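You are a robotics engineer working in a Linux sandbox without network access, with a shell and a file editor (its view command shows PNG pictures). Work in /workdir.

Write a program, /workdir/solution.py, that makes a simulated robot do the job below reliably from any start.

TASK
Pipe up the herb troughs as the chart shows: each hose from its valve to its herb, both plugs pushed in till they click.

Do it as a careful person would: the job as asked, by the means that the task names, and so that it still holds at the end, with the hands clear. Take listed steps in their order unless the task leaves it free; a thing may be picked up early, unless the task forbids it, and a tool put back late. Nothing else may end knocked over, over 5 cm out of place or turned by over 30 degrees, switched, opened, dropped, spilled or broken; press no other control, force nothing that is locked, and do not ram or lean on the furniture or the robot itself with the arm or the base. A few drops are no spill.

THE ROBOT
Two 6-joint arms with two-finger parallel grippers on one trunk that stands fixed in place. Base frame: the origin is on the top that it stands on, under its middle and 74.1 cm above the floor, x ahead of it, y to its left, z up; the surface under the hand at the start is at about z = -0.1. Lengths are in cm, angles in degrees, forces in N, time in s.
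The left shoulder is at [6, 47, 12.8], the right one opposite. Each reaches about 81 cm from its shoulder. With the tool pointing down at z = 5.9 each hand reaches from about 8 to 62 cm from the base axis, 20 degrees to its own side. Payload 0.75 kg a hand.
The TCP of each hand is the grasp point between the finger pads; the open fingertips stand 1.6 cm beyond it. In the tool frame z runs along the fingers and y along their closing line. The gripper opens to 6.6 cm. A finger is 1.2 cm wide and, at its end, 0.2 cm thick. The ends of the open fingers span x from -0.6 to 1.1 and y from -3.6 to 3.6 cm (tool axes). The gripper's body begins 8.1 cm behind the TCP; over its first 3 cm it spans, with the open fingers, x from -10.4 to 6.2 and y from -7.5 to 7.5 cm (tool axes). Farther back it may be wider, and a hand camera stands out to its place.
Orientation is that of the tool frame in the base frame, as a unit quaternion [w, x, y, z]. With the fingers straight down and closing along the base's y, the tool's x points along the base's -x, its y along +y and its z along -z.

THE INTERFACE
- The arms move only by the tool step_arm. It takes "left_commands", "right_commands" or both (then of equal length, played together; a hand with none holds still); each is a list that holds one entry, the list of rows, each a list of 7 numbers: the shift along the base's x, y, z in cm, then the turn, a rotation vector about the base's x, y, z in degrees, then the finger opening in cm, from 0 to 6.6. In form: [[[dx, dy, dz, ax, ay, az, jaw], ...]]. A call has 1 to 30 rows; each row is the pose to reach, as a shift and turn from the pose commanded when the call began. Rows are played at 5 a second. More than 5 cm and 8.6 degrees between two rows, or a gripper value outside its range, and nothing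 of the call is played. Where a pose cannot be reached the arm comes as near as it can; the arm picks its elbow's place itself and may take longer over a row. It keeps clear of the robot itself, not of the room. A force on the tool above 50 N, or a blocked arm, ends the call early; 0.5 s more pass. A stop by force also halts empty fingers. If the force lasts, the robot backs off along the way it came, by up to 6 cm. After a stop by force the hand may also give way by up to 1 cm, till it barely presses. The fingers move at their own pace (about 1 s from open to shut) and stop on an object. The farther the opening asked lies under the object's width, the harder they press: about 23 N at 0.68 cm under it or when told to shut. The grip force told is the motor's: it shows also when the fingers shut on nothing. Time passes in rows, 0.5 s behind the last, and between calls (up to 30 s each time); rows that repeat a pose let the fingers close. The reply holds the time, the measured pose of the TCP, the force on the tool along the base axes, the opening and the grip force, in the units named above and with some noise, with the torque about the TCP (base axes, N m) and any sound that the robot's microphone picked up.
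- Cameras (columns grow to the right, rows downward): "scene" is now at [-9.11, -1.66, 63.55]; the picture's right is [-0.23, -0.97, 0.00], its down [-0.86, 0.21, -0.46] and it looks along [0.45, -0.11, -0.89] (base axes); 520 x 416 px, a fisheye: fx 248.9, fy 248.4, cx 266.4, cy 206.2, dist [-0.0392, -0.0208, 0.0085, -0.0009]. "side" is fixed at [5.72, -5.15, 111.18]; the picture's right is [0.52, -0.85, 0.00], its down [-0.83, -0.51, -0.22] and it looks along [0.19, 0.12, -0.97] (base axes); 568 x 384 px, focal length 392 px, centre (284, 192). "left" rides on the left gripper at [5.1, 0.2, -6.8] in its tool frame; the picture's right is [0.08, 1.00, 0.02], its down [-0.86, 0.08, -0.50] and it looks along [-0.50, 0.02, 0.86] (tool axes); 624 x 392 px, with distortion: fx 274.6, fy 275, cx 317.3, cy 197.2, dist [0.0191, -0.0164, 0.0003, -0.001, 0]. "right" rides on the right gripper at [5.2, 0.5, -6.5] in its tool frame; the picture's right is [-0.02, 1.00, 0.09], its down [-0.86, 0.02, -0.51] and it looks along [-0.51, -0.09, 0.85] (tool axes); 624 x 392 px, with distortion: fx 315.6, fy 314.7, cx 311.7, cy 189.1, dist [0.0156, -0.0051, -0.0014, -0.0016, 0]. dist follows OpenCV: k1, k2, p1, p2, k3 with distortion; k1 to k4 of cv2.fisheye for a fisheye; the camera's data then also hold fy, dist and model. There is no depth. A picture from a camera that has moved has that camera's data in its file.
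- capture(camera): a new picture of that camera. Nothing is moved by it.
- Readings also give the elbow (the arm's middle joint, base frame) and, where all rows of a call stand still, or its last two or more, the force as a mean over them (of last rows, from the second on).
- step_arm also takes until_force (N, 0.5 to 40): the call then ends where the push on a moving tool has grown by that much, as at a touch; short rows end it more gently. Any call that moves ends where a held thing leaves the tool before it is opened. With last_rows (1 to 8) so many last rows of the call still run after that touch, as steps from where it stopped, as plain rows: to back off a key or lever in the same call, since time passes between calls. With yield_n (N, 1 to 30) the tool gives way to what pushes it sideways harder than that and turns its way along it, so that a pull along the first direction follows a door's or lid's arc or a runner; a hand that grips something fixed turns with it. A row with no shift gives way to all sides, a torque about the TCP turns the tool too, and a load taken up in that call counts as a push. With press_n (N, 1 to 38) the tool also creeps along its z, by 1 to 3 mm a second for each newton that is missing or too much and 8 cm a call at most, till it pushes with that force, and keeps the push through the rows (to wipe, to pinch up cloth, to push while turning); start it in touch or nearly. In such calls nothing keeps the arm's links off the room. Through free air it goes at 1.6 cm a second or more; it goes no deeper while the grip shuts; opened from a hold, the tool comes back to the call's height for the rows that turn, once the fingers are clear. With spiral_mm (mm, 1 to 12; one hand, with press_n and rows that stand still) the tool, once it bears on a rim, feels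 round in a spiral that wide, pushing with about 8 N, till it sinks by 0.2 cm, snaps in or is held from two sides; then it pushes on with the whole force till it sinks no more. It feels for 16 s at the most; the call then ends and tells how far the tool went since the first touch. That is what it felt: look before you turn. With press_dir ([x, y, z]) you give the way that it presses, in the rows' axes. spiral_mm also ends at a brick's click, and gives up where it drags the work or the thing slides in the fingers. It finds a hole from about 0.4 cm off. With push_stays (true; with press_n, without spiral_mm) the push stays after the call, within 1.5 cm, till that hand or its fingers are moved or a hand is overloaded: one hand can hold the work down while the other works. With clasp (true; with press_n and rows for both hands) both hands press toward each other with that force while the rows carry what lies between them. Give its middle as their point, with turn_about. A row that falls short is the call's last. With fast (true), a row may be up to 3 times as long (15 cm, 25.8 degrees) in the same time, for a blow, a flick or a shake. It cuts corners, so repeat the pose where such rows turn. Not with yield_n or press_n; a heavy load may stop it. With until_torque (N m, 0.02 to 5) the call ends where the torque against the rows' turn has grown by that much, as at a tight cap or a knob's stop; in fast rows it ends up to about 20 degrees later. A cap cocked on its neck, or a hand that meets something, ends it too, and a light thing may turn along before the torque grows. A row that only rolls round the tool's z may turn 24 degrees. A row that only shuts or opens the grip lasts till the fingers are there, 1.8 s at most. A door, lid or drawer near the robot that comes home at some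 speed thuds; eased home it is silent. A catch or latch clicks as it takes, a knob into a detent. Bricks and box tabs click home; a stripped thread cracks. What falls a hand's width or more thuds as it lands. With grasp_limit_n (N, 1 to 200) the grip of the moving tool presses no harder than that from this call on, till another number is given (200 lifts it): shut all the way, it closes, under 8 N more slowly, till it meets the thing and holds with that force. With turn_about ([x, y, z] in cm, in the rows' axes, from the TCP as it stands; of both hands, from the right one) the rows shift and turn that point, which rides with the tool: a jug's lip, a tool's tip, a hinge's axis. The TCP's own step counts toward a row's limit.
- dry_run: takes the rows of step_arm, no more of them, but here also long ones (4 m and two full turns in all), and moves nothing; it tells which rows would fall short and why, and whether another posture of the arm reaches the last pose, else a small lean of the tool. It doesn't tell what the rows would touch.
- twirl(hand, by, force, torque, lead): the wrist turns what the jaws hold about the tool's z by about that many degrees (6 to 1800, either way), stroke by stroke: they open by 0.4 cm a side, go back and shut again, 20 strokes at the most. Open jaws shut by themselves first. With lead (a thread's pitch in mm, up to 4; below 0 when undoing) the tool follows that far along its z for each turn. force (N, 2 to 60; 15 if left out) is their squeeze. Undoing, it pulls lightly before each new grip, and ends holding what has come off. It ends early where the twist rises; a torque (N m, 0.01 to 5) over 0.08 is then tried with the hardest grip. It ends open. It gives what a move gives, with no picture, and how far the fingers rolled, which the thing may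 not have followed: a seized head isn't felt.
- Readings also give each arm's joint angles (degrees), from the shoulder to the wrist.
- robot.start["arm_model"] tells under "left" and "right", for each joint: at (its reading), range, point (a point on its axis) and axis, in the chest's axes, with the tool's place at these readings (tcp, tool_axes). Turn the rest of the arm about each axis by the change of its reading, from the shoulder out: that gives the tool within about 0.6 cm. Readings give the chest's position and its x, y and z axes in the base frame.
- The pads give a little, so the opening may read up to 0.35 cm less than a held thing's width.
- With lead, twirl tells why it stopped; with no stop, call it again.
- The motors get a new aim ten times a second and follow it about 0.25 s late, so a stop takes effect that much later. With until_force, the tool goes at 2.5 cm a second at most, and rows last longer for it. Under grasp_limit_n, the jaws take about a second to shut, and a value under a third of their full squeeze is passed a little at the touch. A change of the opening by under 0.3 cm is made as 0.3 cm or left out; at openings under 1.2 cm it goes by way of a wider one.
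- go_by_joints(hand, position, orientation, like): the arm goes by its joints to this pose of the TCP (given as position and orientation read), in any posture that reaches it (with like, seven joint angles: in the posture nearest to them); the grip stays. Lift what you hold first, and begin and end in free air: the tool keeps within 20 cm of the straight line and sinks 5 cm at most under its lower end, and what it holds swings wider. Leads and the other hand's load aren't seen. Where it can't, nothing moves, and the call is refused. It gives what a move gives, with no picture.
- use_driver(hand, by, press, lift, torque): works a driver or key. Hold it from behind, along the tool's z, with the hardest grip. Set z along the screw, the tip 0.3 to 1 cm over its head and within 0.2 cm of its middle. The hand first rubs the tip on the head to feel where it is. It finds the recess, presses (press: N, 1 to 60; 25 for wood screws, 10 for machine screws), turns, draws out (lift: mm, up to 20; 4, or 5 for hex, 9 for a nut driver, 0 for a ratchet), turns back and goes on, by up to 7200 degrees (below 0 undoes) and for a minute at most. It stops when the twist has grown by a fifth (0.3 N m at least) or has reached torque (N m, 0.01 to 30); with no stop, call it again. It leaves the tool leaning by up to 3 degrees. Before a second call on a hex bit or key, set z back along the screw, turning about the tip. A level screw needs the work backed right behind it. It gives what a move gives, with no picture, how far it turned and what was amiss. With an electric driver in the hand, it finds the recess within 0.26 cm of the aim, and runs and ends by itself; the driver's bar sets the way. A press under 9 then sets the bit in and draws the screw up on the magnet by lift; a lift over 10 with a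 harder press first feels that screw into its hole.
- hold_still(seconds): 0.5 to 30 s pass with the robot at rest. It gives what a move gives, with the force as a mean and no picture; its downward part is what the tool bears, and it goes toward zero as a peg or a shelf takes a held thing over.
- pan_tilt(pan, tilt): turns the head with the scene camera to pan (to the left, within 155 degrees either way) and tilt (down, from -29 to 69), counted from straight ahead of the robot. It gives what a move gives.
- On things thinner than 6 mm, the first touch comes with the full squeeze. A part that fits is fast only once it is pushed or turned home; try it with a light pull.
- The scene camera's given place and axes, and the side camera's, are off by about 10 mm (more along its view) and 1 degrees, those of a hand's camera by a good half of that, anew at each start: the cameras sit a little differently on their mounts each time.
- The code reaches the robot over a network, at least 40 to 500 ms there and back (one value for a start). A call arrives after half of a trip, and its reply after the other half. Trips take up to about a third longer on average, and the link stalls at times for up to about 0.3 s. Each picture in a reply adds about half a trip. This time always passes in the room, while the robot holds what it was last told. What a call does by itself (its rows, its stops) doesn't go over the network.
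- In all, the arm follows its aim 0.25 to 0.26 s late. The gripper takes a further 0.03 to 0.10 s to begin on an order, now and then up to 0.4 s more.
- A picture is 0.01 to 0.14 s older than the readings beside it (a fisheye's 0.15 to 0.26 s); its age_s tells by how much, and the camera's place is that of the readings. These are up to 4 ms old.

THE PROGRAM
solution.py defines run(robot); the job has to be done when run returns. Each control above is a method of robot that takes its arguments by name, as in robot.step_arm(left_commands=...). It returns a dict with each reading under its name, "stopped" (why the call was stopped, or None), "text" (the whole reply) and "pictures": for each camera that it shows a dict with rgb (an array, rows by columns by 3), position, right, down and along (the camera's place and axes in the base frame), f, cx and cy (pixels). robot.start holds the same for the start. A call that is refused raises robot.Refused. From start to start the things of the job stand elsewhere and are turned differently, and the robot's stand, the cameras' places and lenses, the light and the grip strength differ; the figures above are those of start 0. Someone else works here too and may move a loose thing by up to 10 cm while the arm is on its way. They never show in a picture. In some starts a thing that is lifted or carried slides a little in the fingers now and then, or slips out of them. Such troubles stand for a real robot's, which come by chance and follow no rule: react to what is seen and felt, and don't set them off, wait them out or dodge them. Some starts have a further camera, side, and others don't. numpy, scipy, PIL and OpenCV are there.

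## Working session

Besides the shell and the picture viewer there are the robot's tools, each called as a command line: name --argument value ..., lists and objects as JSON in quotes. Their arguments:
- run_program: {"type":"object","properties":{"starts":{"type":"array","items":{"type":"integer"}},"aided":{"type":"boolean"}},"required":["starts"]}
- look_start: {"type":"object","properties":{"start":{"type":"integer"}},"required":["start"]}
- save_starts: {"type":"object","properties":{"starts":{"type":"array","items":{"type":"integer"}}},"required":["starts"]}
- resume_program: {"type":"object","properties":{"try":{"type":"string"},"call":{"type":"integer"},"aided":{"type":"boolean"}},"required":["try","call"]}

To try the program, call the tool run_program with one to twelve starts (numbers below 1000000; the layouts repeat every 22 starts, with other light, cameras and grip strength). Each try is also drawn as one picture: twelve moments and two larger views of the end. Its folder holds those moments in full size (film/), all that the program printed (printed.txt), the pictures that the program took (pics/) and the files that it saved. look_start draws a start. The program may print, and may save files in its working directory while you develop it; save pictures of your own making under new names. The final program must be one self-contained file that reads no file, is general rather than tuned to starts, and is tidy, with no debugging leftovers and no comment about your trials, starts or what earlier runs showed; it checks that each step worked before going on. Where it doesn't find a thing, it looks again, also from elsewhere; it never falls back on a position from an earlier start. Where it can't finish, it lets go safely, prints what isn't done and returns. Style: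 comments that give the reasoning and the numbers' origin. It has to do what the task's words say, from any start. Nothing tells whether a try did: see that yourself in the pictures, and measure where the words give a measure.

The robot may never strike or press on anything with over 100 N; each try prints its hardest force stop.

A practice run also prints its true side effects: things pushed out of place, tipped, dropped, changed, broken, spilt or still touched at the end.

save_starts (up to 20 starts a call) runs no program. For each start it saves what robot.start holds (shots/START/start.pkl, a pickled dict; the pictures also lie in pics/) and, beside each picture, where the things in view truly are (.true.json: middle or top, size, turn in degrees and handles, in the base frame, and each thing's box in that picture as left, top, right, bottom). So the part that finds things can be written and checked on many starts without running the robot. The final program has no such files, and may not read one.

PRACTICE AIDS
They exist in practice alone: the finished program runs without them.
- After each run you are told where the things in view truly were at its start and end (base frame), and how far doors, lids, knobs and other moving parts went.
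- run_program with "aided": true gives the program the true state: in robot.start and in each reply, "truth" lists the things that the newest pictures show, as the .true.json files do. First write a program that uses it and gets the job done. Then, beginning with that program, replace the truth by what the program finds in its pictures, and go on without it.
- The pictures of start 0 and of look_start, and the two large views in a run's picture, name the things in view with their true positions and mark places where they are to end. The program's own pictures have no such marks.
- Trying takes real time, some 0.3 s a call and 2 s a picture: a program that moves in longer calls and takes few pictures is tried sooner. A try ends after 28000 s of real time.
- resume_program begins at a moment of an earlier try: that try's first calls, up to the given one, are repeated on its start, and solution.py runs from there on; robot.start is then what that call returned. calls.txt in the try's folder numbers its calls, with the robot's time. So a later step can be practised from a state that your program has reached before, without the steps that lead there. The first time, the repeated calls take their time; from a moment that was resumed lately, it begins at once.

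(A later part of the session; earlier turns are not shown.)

```bash
cd /workdir && sed -n 520,770p parts/60_job.py
```

```text
        """The hand's pose that brings the spigot's end there, pointing into the socket."""
        return self.plug_pose(end.seat(0) + turn([0, 0, end.box.yaw]) @ (tip + self.SIGHT_ERROR), end.box.yaw, roll)

    def line_up(self, arm, end, roll):
        """Brings the spigot to the socket's mouth. The plug hides the socket for the
        last 1.5 cm; there the rest of the box's face guides it. Joints that
        keep their way are the most exact, so every correction also goes forward."""
        for depths in [(-3.5, -2.3, -1.3, -0.7), (-0.4,)] + 2 * [(-1.7, -1.1, -0.7), (-0.4,)]:
            for depth in depths:
                arm.move(*self.tip_pose(end, end.aim(depth), roll), pace=0.4)
                seen, tip = self.sight_socket(arm, end)
                if depth < -2 and not seen:
                    raise Setback("the socket is not where it was")
            if norm((tip - end.aim(0))[1:]) < 0.14:     # the mouth is a funnel that catches from about 2 mm
                break
        if not self.grip_is_sound():
            raise Setback("the plug has slid in the fingers")
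        arm.move(*self.tip_pose(end, end.aim(-0.05), roll), pace=0.4, push=GENTLY)

    def twist(self, arm, pose, most, push):
        """Rolls the hand about the plug's axis and back to the pose, to either side by
        as much of most degrees as there is room for, and pushes along the axis.
        The strokes ease in and out, to shake the box less."""
        def rolled(angle):
            return pose[0] - lever + turn(angle * axis) @ lever, turn(angle * axis) @ pose[1]

        def is_free(angle):
            track = arm.chain.follow(arm.q, [pose, rolled(angle / 2), rolled(angle)])
            return (arm.chain.allows(track, 6) and arm.chain.stretch(track[-1]) < 60.2
                    and abs(track[-1] - track[0]).max() < 45        # a nearly straight wrist would have to spin
                    and (abs(angle) < 7 or self.planner.clearance(arm, track[-1:])[1] > 0))

        lever, axis, via = arm.pose()[0] - self.plug.place, heading(yaw_of(self.plug.way)), []
        angles = [next(filter(is_free, way * np.arange(abs(most), 0, -4)), 0) for way in np.sign([most, -most])]
        angles *= 1 + int(np.ptp(angles) < 25)
        for first, last in zip([0, *angles], [*angles, 0]):
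            phases = np.linspace(0, np.pi, 3 + int(abs(last - first) / 3.7))[1:]
            via += map(rolled, first + (last - first) * (1 - np.cos(phases)) / 2)
        arm.move(*pose, via=via[:-1], pace=0.95, push=push * axis)

    def press_home(self, arm, end, roll):
        """Twists the plug to and fro under a light push until it clicks; tells whether it did.

        A straight push takes about 15 N. A box may give way at half of that, and
        once it has slid by half a centimetre it goes on sliding at 3 N; the other
        hand cannot reach the troughs to hold them. Twisted, the plug creeps in at
        2 to 5 N. So the push grows only while the plug sticks and the box stands.
        """
        push, deepest, hand = 2.0, -1.0, arm.pose()[0]
        seat = first_seat = end.seat()
        for step in range(45):
            seen, tip = self.sight_socket(arm, end, slip=1.0, shove=0.04 + 0.5 * norm(arm.pose()[0] - hand))
            inside, shoved, hand = tip[0] > 0.1, norm(end.seat() - first_seat), arm.pose()[0]
            missed = norm(tip[1:]) > 0.4 or not inside and (push > (5.5 if tip[0] > -0.1 else 3.5) or shoved > 0.8)
            if missed or not seen or shoved > 2.0 or tip[0] > SEATED + 0.3 or tip[0] > SEATED - 0.1 and push > 7:
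                break
            if (end.seat() - seat) @ heading(end.box.yaw) > 0.17:
                push, seat = max(push - 1.5, 1.5), end.seat()
            elif tip[0] < deepest + 0.03:
                push += 0.5 if push < 4 else 0.3
            deepest = max(deepest, tip[0])
            # Once the socket holds the spigot's end, the hand lines up with that, or it would wedge it.
            aim = tip + [0.05, 0, 0] if inside else end.aim(0.1)
            self.twist(arm, self.tip_pose(end, aim, roll), (22 if inside else 8) * (-1) ** step, push)
            if arm.heard_click:
                break
        return arm.heard_click

    def draw_out(self, arm, end):
        """Twists the plug out again, since a plain pull would drag the box along.
        Returns how deep it still is."""
        p = arm.pose()[0]
        for _ in range(12):
            depth = self.sight_socket(arm, end, slip=1.0, shove=0.1 + 0.5 * norm(arm.pose()[0] - p))[1][0]
            (p, rot), axis = arm.pose(), heading(end.box.yaw)
            if depth < 0.1:
                arm.move(p - 3 * axis, rot, pace=0.3, push=GENTLY)
                return depth - 3
            self.twist(arm, (p - 0.05 * axis, rot), 22, -2.5)
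        return depth

    def work_in(self, arm, end, roll):
        """Works the lined-up plug in. Tells whether it is in the socket now, clicked or stuck."""
        arm.heard_click = False
        try:
            # Should a click go unheard, the plug is deep and withstands a pull.
            depth = SEATED if self.press_home(arm, end, roll) else self.draw_out(arm, end)
            end.clicked = depth > SEATED - 0.2
        except Setback as setback:      # leave it, rather than drag the box about by it
            print(f"{end}: {setback}")
            depth = (self.plug.place - end.seat(0.2)) @ heading(end.box.yaw)
            end.clicked = arm.heard_click
        if end.clicked or depth > 0:
            end.box.filled.add(end.y)
        else:
            end.box.filled.discard(end.y)
        return end.filled

    def leave(self, arm, end, lift):
        """Lets go of a plug in its socket, and backs off without catching its hose."""
        self.let_go(arm)
        (p, rot), axis = arm.pose(), heading(end.box.yaw)
        arm.move(p - 4 * axis + lift * UP, rot, via=[backed(p, rot, 0.6 * lift)], pace=0.4, push=GENTLY)
        if not end.clicked:
            raise Setback("the plug is stuck short of the click")

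    def connect(self, arm, end):
        """Carries the held plug to its socket and pushes it home."""
        strain, roll, lift = self.approach(arm, end, self.plug.tilt)
        if strain == np.inf:
            raise Setback("the socket cannot be reached with this grip")
        self.planner.go(arm, self.plug_pose(end.seat(self.STANDOFF) + lift * UP, end.box.yaw, roll))
        self.sight_socket(arm, end, slip=1.5, shove=0.1)
        if not self.grip_is_sound() or abs(pitch_of(self.plug.way)) > 12:
            raise Setback("the plug has slid in the fingers")
        for _ in range(3):
            self.line_up(arm, end, roll)
            if self.work_in(arm, end, roll):
                return self.leave(arm, end, lift)
            end.misses += 1
        raise Setback("the plug does not go in")

    def reseat(self, end):
        """Takes a new grip on a plug that is in its socket but has not clicked."""
        depth = self.measure_depth(end)
        end.box.filled.discard(end.y)       # for planning, its own plug is no obstacle
        if depth is None:
            return
        grips = [(arm, tilt, *self.approach(arm, end, tilt)[1:]) for _, arm, tilt in self.grips_for(end)]
        end.box.filled.add(end.y)
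        if not grips:
            raise Setback("the socket cannot be reached")
        arm, tilt, roll, lift = grips[0]
        self.grip(arm, tilt, roll=roll)
        if not self.work_in(arm, end, roll):
            raise Setback("the plug has to be put in anew")
        self.leave(arm, end, lift)

    def fetch(self, end, place, arm):
        """Brings the plug that was sighted at place to its socket, or else to where it can be taken better."""
        view = place is not None and self.inspect(arm, end.colour, place) or self.search(end)
        self.planner.tether = next((twin.seat(-5) for twin in self.ends if twin.colour == end.colour and twin.filled), None)
        crowding, run_up, draw_back, crossed = self.way_in(view)
        place, yaw = self.plug.place, yaw_of(self.plug.way)
        direct = self.plan(end, place, yaw)
        grip = direct or self.any_grip(place, yaw)
        # A hose right across the fingers' place is a crowding of about 1. A connected hose
        # that has come to lie on the sleeve would be carried along, and tug at its boxes.
        hemmed_in = (crowding + 0.1 * run_up * int(end.setbacks) > 0.1
                     or crossed and not end.setbacks and self.is_in_loop(place))
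        end.pulled = (grip is None or hemmed_in and not end.pulled) and self.pull_clear(view.arm, end)
        if end.pulled or not direct:
            end.setbacks += 0.4     # so that this cannot go on for ever
        if end.pulled:
            return
        if grip is None:
            raise Setback("the plug cannot be taken as it lies")
        self.grip(*grip, run_up)
        self.lift(grip[0], draw_back)
        if direct:
            self.connect(grip[0], end)
        else:
            self.lay_down(grip[0], end)

    def candidates(self):
        """(cost, end, place, yaw) for the loose plugs in the scene picture, the most promising first."""
        sighted, allowed = [], self.open_ground(self.scene)
        for colour in COLOURS:
            ends = sorted((e for e in self.ends if e.colour == colour and not e.filled), key=lambda e: e.seat()[1])
            plugs = find_plugs(self.scene, colour, allowed, len(ends))
            # The right plug goes to the right socket, so that the hose gets no loop.
            plugs.sort(key=lambda plug: plug[0][1])
            if len(plugs) == 1:
                ends.sort(key=lambda e: norm(e.seat() - plugs[0][0]))
            sighted += [(end, *plug, ends) for end, plug in zip(ends, plugs)]
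        options = []
        for end, place, yaw, ends in sighted:
            # Short carries disturb least, and a hose that is begun gets finished.
            # Before its sockets it hangs in the air, where it bars the way to other plugs.
            hanging = np.array([e.seat(depth) for e in ends for depth in range(-12, 1, 2)])
            barred = sum(ramp(norm((hanging - at)[:, :2]).min(), 6, 2) for other, at, *_ in sighted if other not in ends)
            cost = (norm(end.seat() - place) + 40 * self.clutter(place, yaw) + 25 * len(ends) + 8 * barred
                    + 12 * end.setbacks - 30 * end.pulled)
            options.append((cost, end, place, yaw))
        return cheapest(options)

    def next_step(self, ends):
        """(end, place, arm): best a plug that can go straight in, else any in sight, else one to search for."""
        hindrances = [max(self.hindrance(end), 1.5) for end in ends]
        ends = [end for end, hindrance in zip(ends, hindrances) if hindrance == min(hindrances)]
        fewest = min(end.setbacks for end in ends)
        options = [option[1:] for option in self.candidates() if option[1] in ends and option[1].setbacks < fewest + 3]
        for end, place, yaw in options:
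            grip = self.plan(end, place, yaw)
            if grip:
                return end, place, grip[0]
        for end, place, _ in options:
            return end, place, self.nearer_arm(place)
        return min(ends, key=lambda end: end.setbacks), None, None

    def check_plugs(self):
        """Looks whether the plugs are still home: a tug on a hose may have drawn one."""
        for end in sorted((end for end in self.ends if end.clicked), key=lambda end: end.seat(-10)[1]):
            depth = self.measure_depth(end)
            end.clicked = depth is not None and depth > SEATED - 0.3    # it is measured to about 1 mm

    def work(self):
        """Connects plug after plug, until a last look finds nothing more to do."""
        checked = False
        for _ in range(60):
            self.look_over()
            ends = [end for end in self.ends if not end.clicked and end.setbacks < self.PATIENCE]
            if not ends and checked:
                return
            checked = not ends
            if checked:
                self.check_plugs()
                continue
            end, place, arm = next(((end, None, None) for end in ends if end.filled), None) or self.next_step(ends)
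            try:
                if end.filled:
                    self.reseat(end)
                else:
                    self.fetch(end, place, arm)
            except Setback as setback:
                print(f"{end}: {setback}")
                end.setbacks += 1
                if self.plug.arm and end.filled:
                    self.let_go(self.plug.arm)
                elif self.plug.arm:
                    self.lay_down(self.plug.arm, end)


def run(robot):
    job = Job(robot)
    for _ in range(3):
        try:
            if not job.ends:
                job.prepare()
            job.work()
            break
        except (Setback, robot.Refused) as setback:
            print(f"Interrupted: {setback}")
    for arm in job.arms:
        with contextlib.suppress(Setback, robot.Refused):
            if job.plug.arm is arm:
                job.let_go(arm)
            job.park(arm)
    missing = [str(end) for end in job.ends if not end.clicked] if job.ends else ["all plugs"]
    print("Not done: " + ", ".join(missing) if missing else "All hoses are connected.")
```

```bash
cd /workdir && cat parts/10_base.py parts/20_arm.py
```

```text
import contextlib
import itertools

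import cv2
import numpy as np
from scipy import ndimage
from scipy.optimize import linear_sum_assignment
from scipy.spatial.transform import Rotation

# ---------------------------------------------------------------------------
# Dimensions (cm), measured on rectified pictures of the parts. All parts share
# one size factor of a few percent, which is estimated while surveying.
# ---------------------------------------------------------------------------
BODY_R, BODY_HALF = 0.70, 1.28      # the plug's coloured barrel
SPIGOT_R, TIP = 0.25, 2.275         # TIP: barrel's middle to the spigot's end
SLEEVE_R, SLEEVE_END_R = 0.45, 0.33  # the black sleeve, as long as the spigot
HOSE_R = 0.25
SEATED = 0.9                        # how deep the spigot is when it clicks
SOCKET_Z, LABEL_Z = 4.6, 7.08       # above the table, on all three boxes
HOLE_R, DISC_R = 0.29, 1.015        # a socket's hole; the black disc round it on a trough
LABEL_HALF = (2.78, 0.73)
FACE = 4.62                         # a box's middle to its front face

UP = np.array([0.0, 0.0, 1.0])
SIGNS = np.array([-1.0, 1.0])
TOOL_DOWN = np.diag([-1.0, 1.0, -1.0])
FINGER_END = 1.6                    # fingertips beyond the TCP
JAW_OPEN, JAW = 6.6, 2.4            # JAW: 5 mm beside the barrel; wider jaws scoop up hoses
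GENTLY = np.zeros(3)                # the push of a move that may touch something
COLOURS = ("red", "yellow", "blue", "white", "orange")
CAMERA_ERROR = np.array([0.8, 0.8, 1.3, 1.0, 1.0, 1.0])    # cm and degrees, as the robot's data say


class Setback(Exception):
    """A step did not work; the caller makes the hand safe and tries anew."""


def turn(vector):
    """Rotation matrix of a rotation vector in degrees."""
    return cv2.Rodrigues(np.radians(np.asarray(vector, float)))[0]


def turn_of(matrix):
    return np.degrees(Rotation.from_matrix(matrix).as_rotvec())


def square_up(matrix):
    """The rotation nearest to a matrix of rounded axes."""
    u, _, vt = np.linalg.svd(matrix)
    return u @ vt


def norm(v):
    return np.linalg.norm(v, axis=-1)


def unit(v):
    return v / (norm(v)[..., None] + 1e-12)


def ramp(value, low, high):
    return np.clip((value - low) / (high - low), 0, 1)


def cheapest(options):
    """Sorts tuples that begin with a cost, and leaves out the impossible ones."""
    return sorted((option for option in options if option[0] < np.inf), key=lambda option: option[0])


def wrap(angle):
    return (angle + 180.0) % 360.0 - 180.0


def heading(yaw, pitch=0.0):
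    yaw, pitch = np.radians(yaw), np.radians(pitch)
    return np.array([np.cos(yaw) * np.cos(pitch), np.sin(yaw) * np.cos(pitch), np.sin(pitch)])


def yaw_of(v):
    return np.degrees(np.arctan2(v[1], v[0]))


def pitch_of(v):
    return np.degrees(np.arctan2(v[2], norm(v[:2])))


def attitude(yaw, tilt):
    """Tool axes with the fingers closing across yaw and pointing forward by tilt."""
    return turn([0, 0, yaw]) @ turn([0, -tilt, 0]) @ TOOL_DOWN


def between(poses, cm, degrees):
    """Poses after the first, on straight lines through the others, at most that far apart."""
    steps = []
    for (p0, r0), (p1, r1) in zip(poses, poses[1:]):
        shift, spin = np.subtract(p1, p0), turn_of(r1 @ r0.T)
        n = max(1, int(np.ceil(max(norm(shift) / cm, norm(spin) / degrees))))
        steps += [(p0 + shift * k / n, turn(spin * k / n) @ r0) for k in range(1, n + 1)]
    return steps


# ---------------------------------------------------------------------------
# The arms
# ---------------------------------------------------------------------------
class Chain:
    """Kinematics of one arm, from the robot's own arm model."""

    JOINTS = [0, 1, 3, 4, 5, 6]     # the model's third entry is a locked joint

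    def __init__(self, model, chest):
        self.at = np.array(model["at"])[self.JOINTS]
        self.range = np.array(model["range"])[self.JOINTS]
        self.points = np.array(model["point"])[self.JOINTS] + chest
        self.axes = unit(np.array(model["axis"])[self.JOINTS])
        self.tcp = np.array(model["tcp"]) + chest
        self.tool = square_up(np.array(model["tool_axes"]).T)

    def links(self, q):
        """TCP, tool axes, and each joint's point and axis."""
        rot, shift = np.eye(3), np.zeros(3)
        points, axes = np.empty((6, 3)), np.empty((6, 3))
        for k in range(6):
            points[k], axes[k] = rot @ self.points[k] + shift, rot @ self.axes[k]
            rot = rot @ turn(self.axes[k] * (q[k] - self.at[k]))
            shift = points[k] - rot @ self.points[k]
        return rot @ self.tcp + shift, rot @ self.tool, points, axes

    def pose(self, q):
        return self.links(q)[:2]

    def stretch(self, q):
        """How far the wrist is from the shoulder: 60.6 cm with a straight elbow."""
        points = self.links(q)[2]
        return norm(points[4] - points[1])

    def solve(self, p, rot, q):
        """Joint angles near q that give the pose, or None if there are none."""
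        q = np.array(q, float)
        for _ in range(25):
            tcp, tool, points, axes = self.links(q)
            error = np.r_[p - tcp, np.degrees(cv2.Rodrigues(rot @ tool.T)[0].ravel())]
            if abs(error).max() < 2e-3:
                return q
            jac = np.vstack([np.radians(np.cross(axes, tcp - points).T), axes.T])
            step = np.linalg.solve(jac.T @ jac + 1e-5 * np.eye(6), jac.T @ error)
            q += step * min(1.0, 25.0 / abs(step).max())
        return None

    def follow(self, q, poses):
        """Joint angles for a run of poses that starts near q, or None."""
        track = []
        for p, rot in poses:
            q = self.solve(p, rot, q)
            if q is None:
                return None
            track.append(q)
        return np.array(track)

    def allows(self, track, margin):
        """Whether there is a track, and it keeps so many degrees from the joints' ends."""
        return track is not None and ((track > self.range[:, 0] + margin) & (track < self.range[:, 1] - margin)).all()


class Friction:
    """Learns by how much each joint's command has to lead the joint.

    A joint only moves once its command leads it by a friction angle, over a
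    degree at the shoulder, and it sags with its load by as much again: each is
    a centimetre at the fingers. One Kalman filter per joint fits
    lead = way * (a + b * load) + c * load + d to every move that is made.
    """

    # Starting values (degrees) from stepping each joint to and fro.
    STICK = np.array([0.15, 1.1, 0.4, 0.12, 0.15, 0.05])
    SAG = np.array([0.0, 0.6, 0.5, 0.0, 0.0, 0.0])

    def __init__(self, chain):
        self.chain = chain
        self.state = np.c_[self.STICK, np.zeros(6), self.SAG, np.zeros(6)]
        self.cov = np.array([np.diag(np.square([0.3 * k, 0.3 * k, 0.6, 0.2])) for k in self.STICK])

    def terms(self, q, way):
        _, _, points, axes = self.chain.links(q)
        load = np.cross(axes, points[5] - points)[:, 2] / 50.0    # about 1 at full stretch
        return np.c_[way, way * abs(load), load, np.ones(6)]

    def lead(self, q, way):
        return (self.terms(q, way) * self.state).sum(axis=1)

    def learn(self, q, way, lead, usable, travel):
        for j, h in enumerate(self.terms(q, way)):
            self.cov[j, 3, 3] += 0.05 ** 2 + (0.01 * travel) ** 2
            if usable[j]:
                gain = self.cov[j] @ h / (h @ self.cov[j] @ h + 0.12 ** 2)
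                self.state[j] += gain * np.clip(lead[j] - h @ self.state[j], -1.5, 1.5)
                self.cov[j] -= np.outer(gain, h @ self.cov[j])


class Arm:
    """Moves one soft arm and keeps its latest readings.

    The fingers are up to 1.5 cm and 6 degrees from where the motors say. That is
    modelled as an error in each joint: a fixed part, and a part that wanders
    with the posture. Both are learnt from what the hand's camera sees.
    """

    ROW_CM, ROW_DEG, ROWS = 4.8, 8.3, 30    # within step_arm's 5 cm, 8.6 deg, 30 rows
    STIFFNESS = np.array([270, 270, 270, 90, 90, 40])   # N cm per degree, with the fingers pinned
    WANDER = np.array([0.2, 0.3, 0.3, 0.6, 0.6, 0.6])   # degrees: a few mm each at the fingers

    def __init__(self, robot, name, belief):
        self.robot, self.name, self.belief = robot, name, belief
        self.side = 1 if name == "left" else -1
        self.chain = Chain(robot.start["arm_model"][name], np.array(robot.start["chest position"]))
        self.shoulder, self.friction = self.chain.points[1], Friction(self.chain)
        self.offsets = belief.add(0, [1.0, 0.7, 0.7, 3.0, 3.0, 3.0])
        self.wander = belief.add(0, self.WANDER)
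        self.mount = belief.add(0, 0.6 * CAMERA_ERROR)
        self.way = np.zeros(6)      # the way each joint was last turned
        self.heard_click, self.table_colour = False, None
        self.q_read = np.array(robot.start[name + "_joint angles"], float)[Chain.JOINTS]
        self.read(robot.start)
        p, rot = self.aim = self.chain.pose(self.q_read)
        place, axes = camera_pose(robot.start["pictures"][name])
        self.camera = ((place - p) @ rot, rot.T @ axes)     # in the tool's frame
        self.jaw = min(self.opening, JAW_OPEN)

    @property
    def q(self):
        return self.q_read + self.belief.x[self.offsets] + self.belief.x[self.wander]

    def pose(self):
        return self.chain.pose(self.q)

    def read(self, reply):
        w, x, y, z = reply[self.name + "_orientation"]
        self.note_pose(np.array(reply[self.name + "_position"]), Rotation.from_quat([x, y, z, w]).as_matrix(),
                       np.array(reply[self.name + "_joint angles"], float)[Chain.JOINTS])
        self.opening = reply[self.name + "_opening"]
        self.heard_click |= any(sound in str(reply.get("heard")) for sound in ("snap", "click"))

    def note_pose(self, p, rot, near):
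        # The pose is told more finely than the joint angles, so refine them by it.
        q = self.chain.solve(p, rot, near)
        q = near if q is None else q
        self.belief.fade(self.wander, np.exp(-(0.1 + abs(q - self.q_read).max()) / 60), self.WANDER)
        self.q_read = q

    def look(self):
        picture = self.robot.capture(camera=self.name)["pictures"][self.name]
        # The arm may have crept since its last reply; the camera's place tells.
        place, axes = camera_pose(picture)
        rot = axes @ self.camera[1].T
        self.note_pose(place - rot @ self.camera[0], rot, self.q_read)
        view = View(picture, self.belief, self.mount, self)
        if self.table_colour is None:
            self.table_colour = view.table_colour
        Fingers(self).hide(view)
        return view

    def look_wide(self):
        """A picture with the fingers spread, out of the camera's way."""
        self.set_jaw(JAW_OPEN)
        view = self.look()
        self.set_jaw(JAW)
        return view

    def command(self, poses, rest=2):
        """Commands straight lines through the poses (as the motors count), then rests."""
        rows = between([self.aim, *poses], self.ROW_CM, self.ROW_DEG)
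        rows += [(rows or [self.aim])[-1]] * rest
        while rows:
            p0, r0 = self.aim
            # A row's turn counts from the call's start and must stay under half a turn.
            part = list(itertools.takewhile(lambda row: norm(turn_of(row[1] @ r0.T)) < 150, rows[:self.ROWS]))
            rows = rows[len(part):]
            table = [[*map(float, p - p0), *map(float, turn_of(r @ r0.T)), float(self.jaw)] for p, r in part]
            reply = self.robot.step_arm(**{self.name + "_commands": [table]})
            self.read(reply)
            self.aim = part[-1]
            if reply["stopped"]:
                self.aim = self.chain.pose(self.q_read)
                raise Setback(f"the {self.name} arm {reply['stopped']}")
            if any("out of reach" in key for key in reply):
                # The command now stands where the arm got to; how far beyond is not told.
                self.aim = self.chain.pose(self.q_read + self.friction.lead(self.q_read, self.way))
                raise Setback(f"the {self.name} arm fell short of a pose")

    def anchor(self):
        """Sets the commanded pose to a known one: step_arm only takes changes."""
        x, y, z, w = Rotation.from_matrix(self.aim[1]).as_quat()
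        like = np.insert(self.q_read, 2, 0.0)
        self.read(self.robot.go_by_joints(hand=self.name, position=self.aim[0].tolist(),
                                          orientation=[w, x, y, z], like=like.tolist()))

    def move(self, p, rot, via=(), pace=1.0, push=None):
        """Goes to a pose, allowing for the joints' errors and friction.
        push is a force (N) to exert meanwhile. It is None in free air, and only
        such moves tell anything about the friction."""
        start = self.q_read
        track = self.chain.follow(self.q, between([self.pose(), *via, (p, rot)], 3.0 * pace, 6.0 * pace))
        if not self.chain.allows(track, 2):
            raise Setback(f"a pose is out of the {self.name} arm's reach")
        track = track - (self.q - start)
        rows = []
        for before, q in zip([start, *track], track):
            way, self.way = self.way, np.where(abs(q - before) < 0.03, self.way, np.sign(q - before))
            lead = self.friction.lead(q, self.way)
            if push is not None:
                # Just aiming deeper would push away from the shoulder, as the arm is
                # seven times stiffer that way than across; so each joint gets its share.
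                tcp, _, points, joint_axes = self.chain.links(q)
                lead += np.cross(joint_axes, tcp - points) @ push / self.STIFFNESS
            if pace < 1 and (way != self.way).sum() > bool(rows):
                # Joints that turn back take up their lead first, or the wrist would run ahead.
                rows.append(self.chain.pose(before + lead))
            rows.append(self.chain.pose(q + lead))
        self.command(rows)
        if push is None:
            seen = q + lead - self.q_read
            usable = (self.way * (self.q_read - start) > 0.1) | (self.way * (seen - lead) > 0)
            self.friction.learn(self.q_read, self.way, seen, usable, abs(q - start)[:3].max())

    def settle(self, p, rot):
        """Goes to a pose, and corrects till it is within a millimetre."""
        for _ in range(3):
            at, axes = self.pose()
            if norm(at - p) < 0.1 and norm(turn_of(axes @ rot.T)) < 1.5:
                break
            self.move(p, rot, pace=0.3)

    def set_jaw(self, jaw):
        self.jaw = jaw
        self.command([], rest=4)
```

```bash
cd /workdir && cat parts/30_view.py
```

```text
# ---------------------------------------------------------------------------
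# Pictures, and learning from the outlines in them
# ---------------------------------------------------------------------------
class Belief:
    """One Kalman filter for all that is uncertain: the errors of the joints and
    cameras, the table's height, the parts' size and where the things are."""

    def __init__(self):
        self.x, self.cov = np.zeros(0), np.zeros((0, 0))
        self.room = self.add([-0.3, 1.0], [0.7, 0.025])

    @property
    def table(self):
        return self.x[self.room[0]]

    @property
    def size(self):
        return self.x[self.room[1]]

    def add(self, values, sigma):
        index = len(self.x) + np.arange(len(sigma))
        self.x, self.cov = np.pad(self.x, (0, len(index))), np.pad(self.cov, (0, len(index)))
        self.reset(index, values, sigma)
        return index

    def reset(self, index, values, sigma):
        self.x[index] = values
        self.cov[index] = self.cov[:, index] = 0
        self.loosen(index, sigma)

    def loosen(self, index, sigma):
        self.cov[index, index] += np.square(sigma)

    def fade(self, index, keep, sigma):
        self.x[index] *= keep
        self.cov[index] *= keep
        self.cov[:, index] *= keep
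        self.loosen(index, sigma * np.sqrt(1 - keep ** 2))


def camera_pose(picture):
    axes = np.array([picture["right"], picture["down"], picture["along"]], float).T
    return np.array(picture["position"], float), square_up(axes)


class View:
    """A picture with its camera, which rides on an arm if one is given."""

    def __init__(self, picture, belief, mount, arm=None):
        self.belief, self.mount, self.arm = belief, mount, arm
        self.index = np.r_[mount, arm.offsets, arm.wander] if arm else mount
        self.given = arm.camera if arm else camera_pose(picture)
        self.f = np.array([picture["f"], picture.get("fy", picture["f"])], float)
        self.centre = np.array([picture["cx"], picture["cy"]], float)
        self.dist = np.array(picture.get("dist", np.zeros(5)), float)
        self.fisheye = picture.get("model") == "fisheye"
        self.place()
        raw = np.asarray(picture["rgb"], np.float32)
        self.table_colour = self.find_table_colour(raw)
        self.rgb = raw / self.table_colour      # this takes out exposure and colour cast
        self.grey = self.rgb.mean(axis=2)
        self.masks = colour_masks(blur(self.rgb, 0.5 if self.fisheye else 1.0))
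        self.hidden = np.zeros(self.grey.shape, bool)       # where the robot hides the room

    def find_table_colour(self, raw):
        """The table is what most of the pale pixels show that look steeply down."""
        uv = np.mgrid[4:raw.shape[1]:8, 4:raw.shape[0]:8].reshape(2, -1).T
        rgb, rays = raw[uv[:, 1], uv[:, 0]], self.rays(uv)
        table = (rays[:, 2] < -0.6) & ((rays[:, 0] > 0.2) | bool(self.arm))
        known = self.arm and self.arm.table_colour
        if known is None:
            table &= (rgb.min(axis=1) > 0.4 * rgb.max(axis=1)) & (rgb.max(axis=1) > 50) & (rgb[:, 0] > 0.75 * rgb[:, 1])
            return np.median(rgb[table] if table.any() else rgb, axis=0)
        # Close up little of it shows, and that in the hand's shadow, about half as bright.
        share = rgb / known
        table &= share.min(axis=1) > np.maximum(0.72 * share.max(axis=1), 0.3)
        return np.median(rgb[table], axis=0) if table.sum() > 100 else 0.45 * known

    def place(self):
        """Puts the camera where the belief has it; rot's columns are right, down and along."""
        (p, rot), error = self.given, self.belief.x[self.mount]
        hand, axes = self.arm.pose() if self.arm else (np.zeros(3), np.eye(3))
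        self.p, self.rot = hand + axes @ (p + rot @ error[:3]), axes @ rot @ turn(error[3:])

    def project(self, points):
        c = (np.asarray(points, float) - self.p) @ self.rot
        xy = c[..., :2] / np.maximum(c[..., 2:], 0.1)
        r2, k = (xy ** 2).sum(axis=-1, keepdims=True), self.dist
        if self.fisheye:
            r = np.sqrt(r2) + 1e-9
            t = np.arctan(r)
            xy = xy * t * (1 + k[0] * t ** 2 + k[1] * t ** 4 + k[2] * t ** 6 + k[3] * t ** 8) / r
        else:
            r2 = np.minimum(r2, 3.0)    # beyond the picture the polynomial would fold back
            shear = np.clip(xy, -2, 2) @ k[[3, 2]]
            xy = xy * (1 + k[0] * r2 + k[1] * r2 ** 2 + k[4] * r2 ** 3 + 2 * shear[..., None]) + r2 * k[[3, 2]]
        return xy * self.f + self.centre

    def rays(self, pixels):
        matrix = np.array([[self.f[0], 0, self.centre[0]], [0, self.f[1], self.centre[1]], [0, 0, 1]])
        undistort = cv2.fisheye.undistortPoints if self.fisheye else cv2.undistortPoints
        xy = undistort(np.array(pixels, float).reshape(-1, 1, 2), matrix, self.dist).reshape(-1, 2)
        return unit(np.c_[xy, np.ones(len(xy))] @ self.rot.T)

    def on_level(self, pixels, z):
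        rays = self.rays(pixels)
        return self.p + rays * ((z - self.p[2]) / np.minimum(rays[:, 2:], -1e-3))

    def sample(self, image, points):
        return pixels_at(image, self.project(points))

    def fill(self, points, grow=0):
        """Mask of the points' convex hull in the picture."""
        mask = np.zeros(self.grey.shape, np.uint8)
        corners = np.clip(self.project(points), -20000, 20000).round().astype(np.int32)
        cv2.fillConvexPoly(mask, cv2.convexHull(corners), 1)
        return widen(mask, grow)


def pixels_at(image, uv):
    """The image at subpixel places, zero outside it."""
    image, uv = np.asarray(image, np.float32), np.asarray(uv, np.float32)
    rows = uv.reshape(uv.shape[0] if uv.ndim > 2 else 1, -1, 2)
    return cv2.remap(image, rows, None, cv2.INTER_LINEAR).reshape(uv.shape[:-1] + image.shape[2:])


def widen(mask, by):
    disc = cv2.getStructuringElement(cv2.MORPH_ELLIPSE, (2 * by + 1, 2 * by + 1))
    return cv2.dilate(mask.astype(np.uint8), disc) > 0


def blur(image, sigma):
    return cv2.GaussianBlur(np.asarray(image, np.float32), (0, 0), sigma)


def blobs(mask, least):
    """The pixels (column, row) of each patch of a mask, the largest first."""
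    count, labels = cv2.connectedComponents(mask.astype(np.uint8))
    areas = np.bincount(labels.ravel())
    return [np.argwhere(labels == k)[:, ::-1] for k in np.argsort(-areas) if k and areas[k] >= least]


def colour_masks(rgb):
    """Sorts pixels by colour, the table being (1, 1, 1). The limits lie in the
    gaps between the parts' clusters of hue and saturation."""
    hue, saturation, value = np.moveaxis(cv2.cvtColor(rgb, cv2.COLOR_RGB2HSV), -1, 0)
    hue = (hue + 60) % 360 - 60
    strong = (saturation > 0.42) & (value > 0.16)
    warm = strong & (hue > -22) & (hue < 33)
    red = rgb[..., 1] < 0.36 * rgb[..., 0]
    return {"red": warm & (red | (hue < 6)),
            "orange": warm & ~red & (hue >= 6),
            "yellow": strong & (hue >= 33) & (hue < 65),
            "blue": strong & (hue > 205) & (hue < 240) & (saturation > 0.5),
            "white": (saturation < 0.42) & (rgb[..., 2] > 0.45) & (rgb[..., 2] > 0.9 * value),
            "clay": warm,
            "black": value < 0.25,
            "green": (hue > 112) & (hue < 185) & (saturation > 0.18) & (value > 0.08) & (value < 1.0)}


# Weights of red, green and blue that bring a colour out and are blind to the
# table and its shadows. Being linear, they leave a blurred edge in its place.
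TINTS = {"red": (1, -0.5, -0.5), "orange": (1, 0, -1), "yellow": (0.3, 0.7, -1), "blue": (-1, 0, 1),
         "white": (0, 0, 1), "clay": (1, -0.5, -0.5), "green": (-0.8, 1, -0.2)}
TINT, DARK = 0, 1       # the two feature images in which a thing's edges are sought


class Thing:
    """Something whose pose is learnt from its outlines in a picture. A subclass
    gives colour, index (its entries in the belief), frame() and edges()."""

    def world(self, points):
        origin, axes = self.frame()
        return origin + np.asarray(points, float) @ axes.T

    def outline(self, view, feature, corners, count, sign=1, beside=(), before=()):
        """Edge points round a convex part, as rows of place (3), outward normal in
        the picture (2) and feature. The feature falls outward if sign is 1.
        Only points are kept that show beside, or before, the other parts given."""
        corners = np.asarray(corners, float)
        uv = view.project(self.world(corners)).astype(np.float32)
        ring = cv2.convexHull(uv, returnPoints=False).ravel()
        starts, sides = corners[ring], corners[np.roll(ring, -1)] - corners[ring]
        rays = unit(self.world(starts) - view.p)
        swept = np.r_[0, np.cumsum(norm(np.roll(rays, -1, axis=0) - rays))]
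        at = np.interp((np.arange(count) + 0.5) / count * swept[-1], swept, np.arange(len(swept)))
        k = at.astype(int)
        points = starts[k] + sides[k] * (at - k)[:, None]
        uv = view.project(self.world(points))
        normals = unit(view.project(self.world(points + 0.01 * unit(sides[k]))) - uv)[:, ::-1] * [sign, -sign]
        shown = np.ones(count, bool)
        for part in beside:
            shown &= pixels_at(view.fill(self.world(part), 1), uv) < 0.5
        for part in before:
            shown &= pixels_at(view.fill(self.world(part)), uv) > 0.5
        return np.c_[points, normals, np.full(count, feature)][shown]

    def features(self, view):
        """The tint and darkness images, scaled so that a proper edge is a step of 1."""
        own = view.masks[self.colour] & (~view.hidden | self.in_front)
        expected = own & view.fill(self.world(self.edges(view)[:, :3]))
        own = expected if expected.sum() > 60 else own
        if own.sum() < 20:
            return None
        tint = view.rgb @ np.float32(TINTS[self.colour])
        return np.array([tint / max(np.median(tint[own]), 0.02), -view.grey / np.median(view.grey[own])])

    def follow(self, view, drift, jump, met):
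        """Measures the thing again. Mostly it has only drifted; that it has jumped is
        believed only if this fits clearly better. Tells whether it was made out."""
        view.belief.loosen(self.pose, drift)
        fit, steady = best_fit(view, self), view.belief.cov.copy()
        if fit.met < 0.8:
            view.belief.loosen(self.pose, jump)
            jumped = best_fit(view, self)
            if jumped.met > fit.met + 0.08 and jumped.worth > fit.worth + 3:
                fit = jumped
            else:
                view.belief.cov = steady
        return fit.accept(met, 8)


class Fit:
    """Moves a thing and the camera, within what the belief allows, until the
    thing's outlines lie on the picture's edges. The unknowns z are counted in
    the belief's standard deviations."""

    def __init__(self, view, thing, seed=0):
        self.view, self.thing, self.belief = view, thing, view.belief
        self.index = np.r_[view.index, thing.index].astype(int)
        self.prior = self.belief.x[self.index].copy()
        self.root = np.linalg.cholesky(self.belief.cov[np.ix_(self.index, self.index)])
        self.z = np.zeros(len(self.index))
        ahead = (thing.frame()[0] - view.p) @ view.rot[:, 2] > 2
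        self.features = thing.features(view) if ahead else None
        self.clear = ~view.hidden | thing.in_front
        self.met = self.seen = 0.0
        if self.features is not None:
            self.search(np.random.default_rng(seed))
            self.refine()
            self.suppose(0 * self.z)

    def suppose(self, z):
        self.belief.x[self.index] = self.prior + self.root @ z
        self.view.place()

    def linearise(self):
        """The edge points, their pixels, and how these move with z."""
        def pixels(z):
            self.suppose(z)
            return self.view.project(self.thing.world(edges[:, :3]))

        self.suppose(self.z)
        edges = self.thing.edges(self.view)
        moved = np.stack([pixels(self.z + 1e-3 * e) for e in np.eye(len(self.z))], axis=-1)
        uv = pixels(self.z)
        return edges, uv, (moved - uv[..., None]) / 1e-3

    def search(self, rng):
        """Random search that narrows round by round (cross-entropy method). It
        scores poses on edge maps that are smeared as wide as the poses scatter."""
        near = self.clear & widen(self.view.masks[self.thing.colour], 7)
        slopes = [np.dstack(np.gradient(blur(image, 1.0))[::-1] * near) for image in self.features]
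        slopes = [np.clip(np.dstack([-slope, slope]) - 0.04, 0, 0.25) for slope in slopes]
        ways, scatter = None, 2.0 * np.eye(6)
        for step in range(16):
            edges, uv, jac = self.linearise()
            inside = (abs(uv / self.view.centre - 1) < 1.1).all(axis=1)
            if inside.sum() < 8:
                return
            edges, uv, jac = edges[inside], uv[inside], jac[inside]
            if ways is None:    # a rigid thing's picture can change in six ways only
                ways = np.linalg.svd(jac.reshape(-1, len(self.z)), full_matrices=False)[2][:6]
            trials = rng.multivariate_normal(np.zeros(6), scatter, 1500)
            shifts = np.moveaxis(jac @ ways.T @ trials.T, -1, 0)
            spread = np.median(norm(shifts[:100]))
            if spread < 1.5:
                return
            width = 1 + 2 * int(np.clip(0.35 * spread, 1, 25))
            facing = np.maximum(np.c_[edges[:, 3:5], -edges[:, 3:5]], 0)
            score = -0.1 * norm(self.z + trials @ ways) ** 2
            # Print has dark edges too, so the colour leads the first rounds.
            for feature in np.unique(edges[:, 5]).astype(int)[:1 + (step >= 3)]:
                own = edges[:, 5] == feature
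                smeared = width * cv2.blur(cv2.blur(slopes[feature], (width, width)), (width, width))
                hits = np.einsum("tnk,nk->tn", pixels_at(smeared, (uv + shifts)[:, own]), facing[own])
                score += np.minimum(hits, 0.7).sum(axis=1)
            best = trials[np.argsort(-score)[:50]]
            self.z += best[:20].mean(axis=0) @ ways
            scatter = 1.3 * np.cov(best.T)

    def refine(self):
        """Gauss-Newton steps towards the steepest fall across each edge point."""
        for reach in (5, 3, 2):
            edges, uv, jac = self.linearise()
            if len(edges) < 8:
                return
            normals = edges[:, 3:5]
            offsets = np.arange(-reach - 2, reach + 2.01, 0.5)
            track = uv[:, None] + offsets[:, None] * normals[:, None]
            visible = pixels_at(self.clear, track).min(axis=1) > 0.99
            track[..., 1] += edges[:, 5:] * len(self.clear)     # the feature images lie below one another
            # Three tracks side by side even out the grain.
            aside = (normals[:, ::-1] * [1, -1])[:, None]
            profile = np.mean([pixels_at(np.vstack(self.features), track + k * aside) for k in (-1, 0, 1)], axis=0)
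            fall = -2 * ndimage.gaussian_filter1d(profile, 1.4, axis=1, order=1)
            k = 3 + (fall * np.exp(-0.5 * (offsets / reach) ** 2))[:, 3:-3].argmax(axis=1)
            low, peak, high = (fall[np.arange(len(k)), k + d] for d in (-1, 0, 1))
            gap = offsets[k] + 0.5 * np.clip(0.5 * (high - low) / np.maximum(2 * peak - low - high, 1e-6), -1, 1)
            # A sharp unit step falls by about 0.35 a pixel; grain by under 0.03.
            trust = np.clip((peak - 0.03) / 0.09, 0, 1) * visible
            # An edge is good to half a pixel, and the models to half a millimetre.
            slack = np.hypot(0.5, 0.04 * self.view.f[0] / norm(self.thing.world(edges[:, :3]) - self.view.p))
            jac = np.einsum("ni,nij->nj", normals, jac)
            for _ in range(4):
                # Neighbouring points share their errors, so each counts a quarter.
                weight = 0.25 * trust / slack ** 2 / (1 + (2 * gap / (reach * slack)) ** 2)
                self.information = jac.T @ (jac * weight[:, None]) + np.eye(len(self.z))
                step = np.linalg.solve(self.information, jac.T @ (weight * gap) - self.z)
                self.z += step
                gap = gap - jac @ step
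        self.seen = visible.sum()
        self.met = ((abs(gap) < 1.5 * slack) & (trust > 0.3)).sum() / max(self.seen, 1)
        self.dev = (edges, uv, gap, trust, visible, slack)

    @property
    def worth(self):
        """The edge points met, less a toll for straining the belief."""
        return self.met * self.seen - 0.3 * self.z @ self.z

    def values(self, index):
        """What the fit makes of some of the belief's entries."""
        x = self.belief.x.copy()
        x[self.index] = self.prior + self.root @ self.z
        return x[index]

    def accept(self, met=0.5, seen=15):
        """Lets the belief learn from the fit, if that share of that many points was met."""
        if self.met < met or self.seen < seen:
            return False
        gain = np.linalg.solve(self.root, self.belief.cov[self.index]).T
        self.belief.x += gain @ self.z
        self.belief.cov -= gain @ (np.eye(len(self.z)) - np.linalg.inv(self.information)) @ gain.T
        self.belief.cov = (self.belief.cov + self.belief.cov.T) / 2
        self.view.place()
        return True


def best_fit(view, thing):
    """Fits the thing, searching anew while the fit is poor."""
    fits = [Fit(view, thing)]
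    while len(fits) < 4 and fits[-1].met < 0.8:
        fits.append(Fit(view, thing, len(fits)))
    return max(fits, key=lambda fit: fit.worth)


def learn(view, thing, met=0.6, seen=15):
    """Tells whether the thing was found; if so, the belief has learnt from it."""
    return best_fit(view, thing).accept(met, seen)
```

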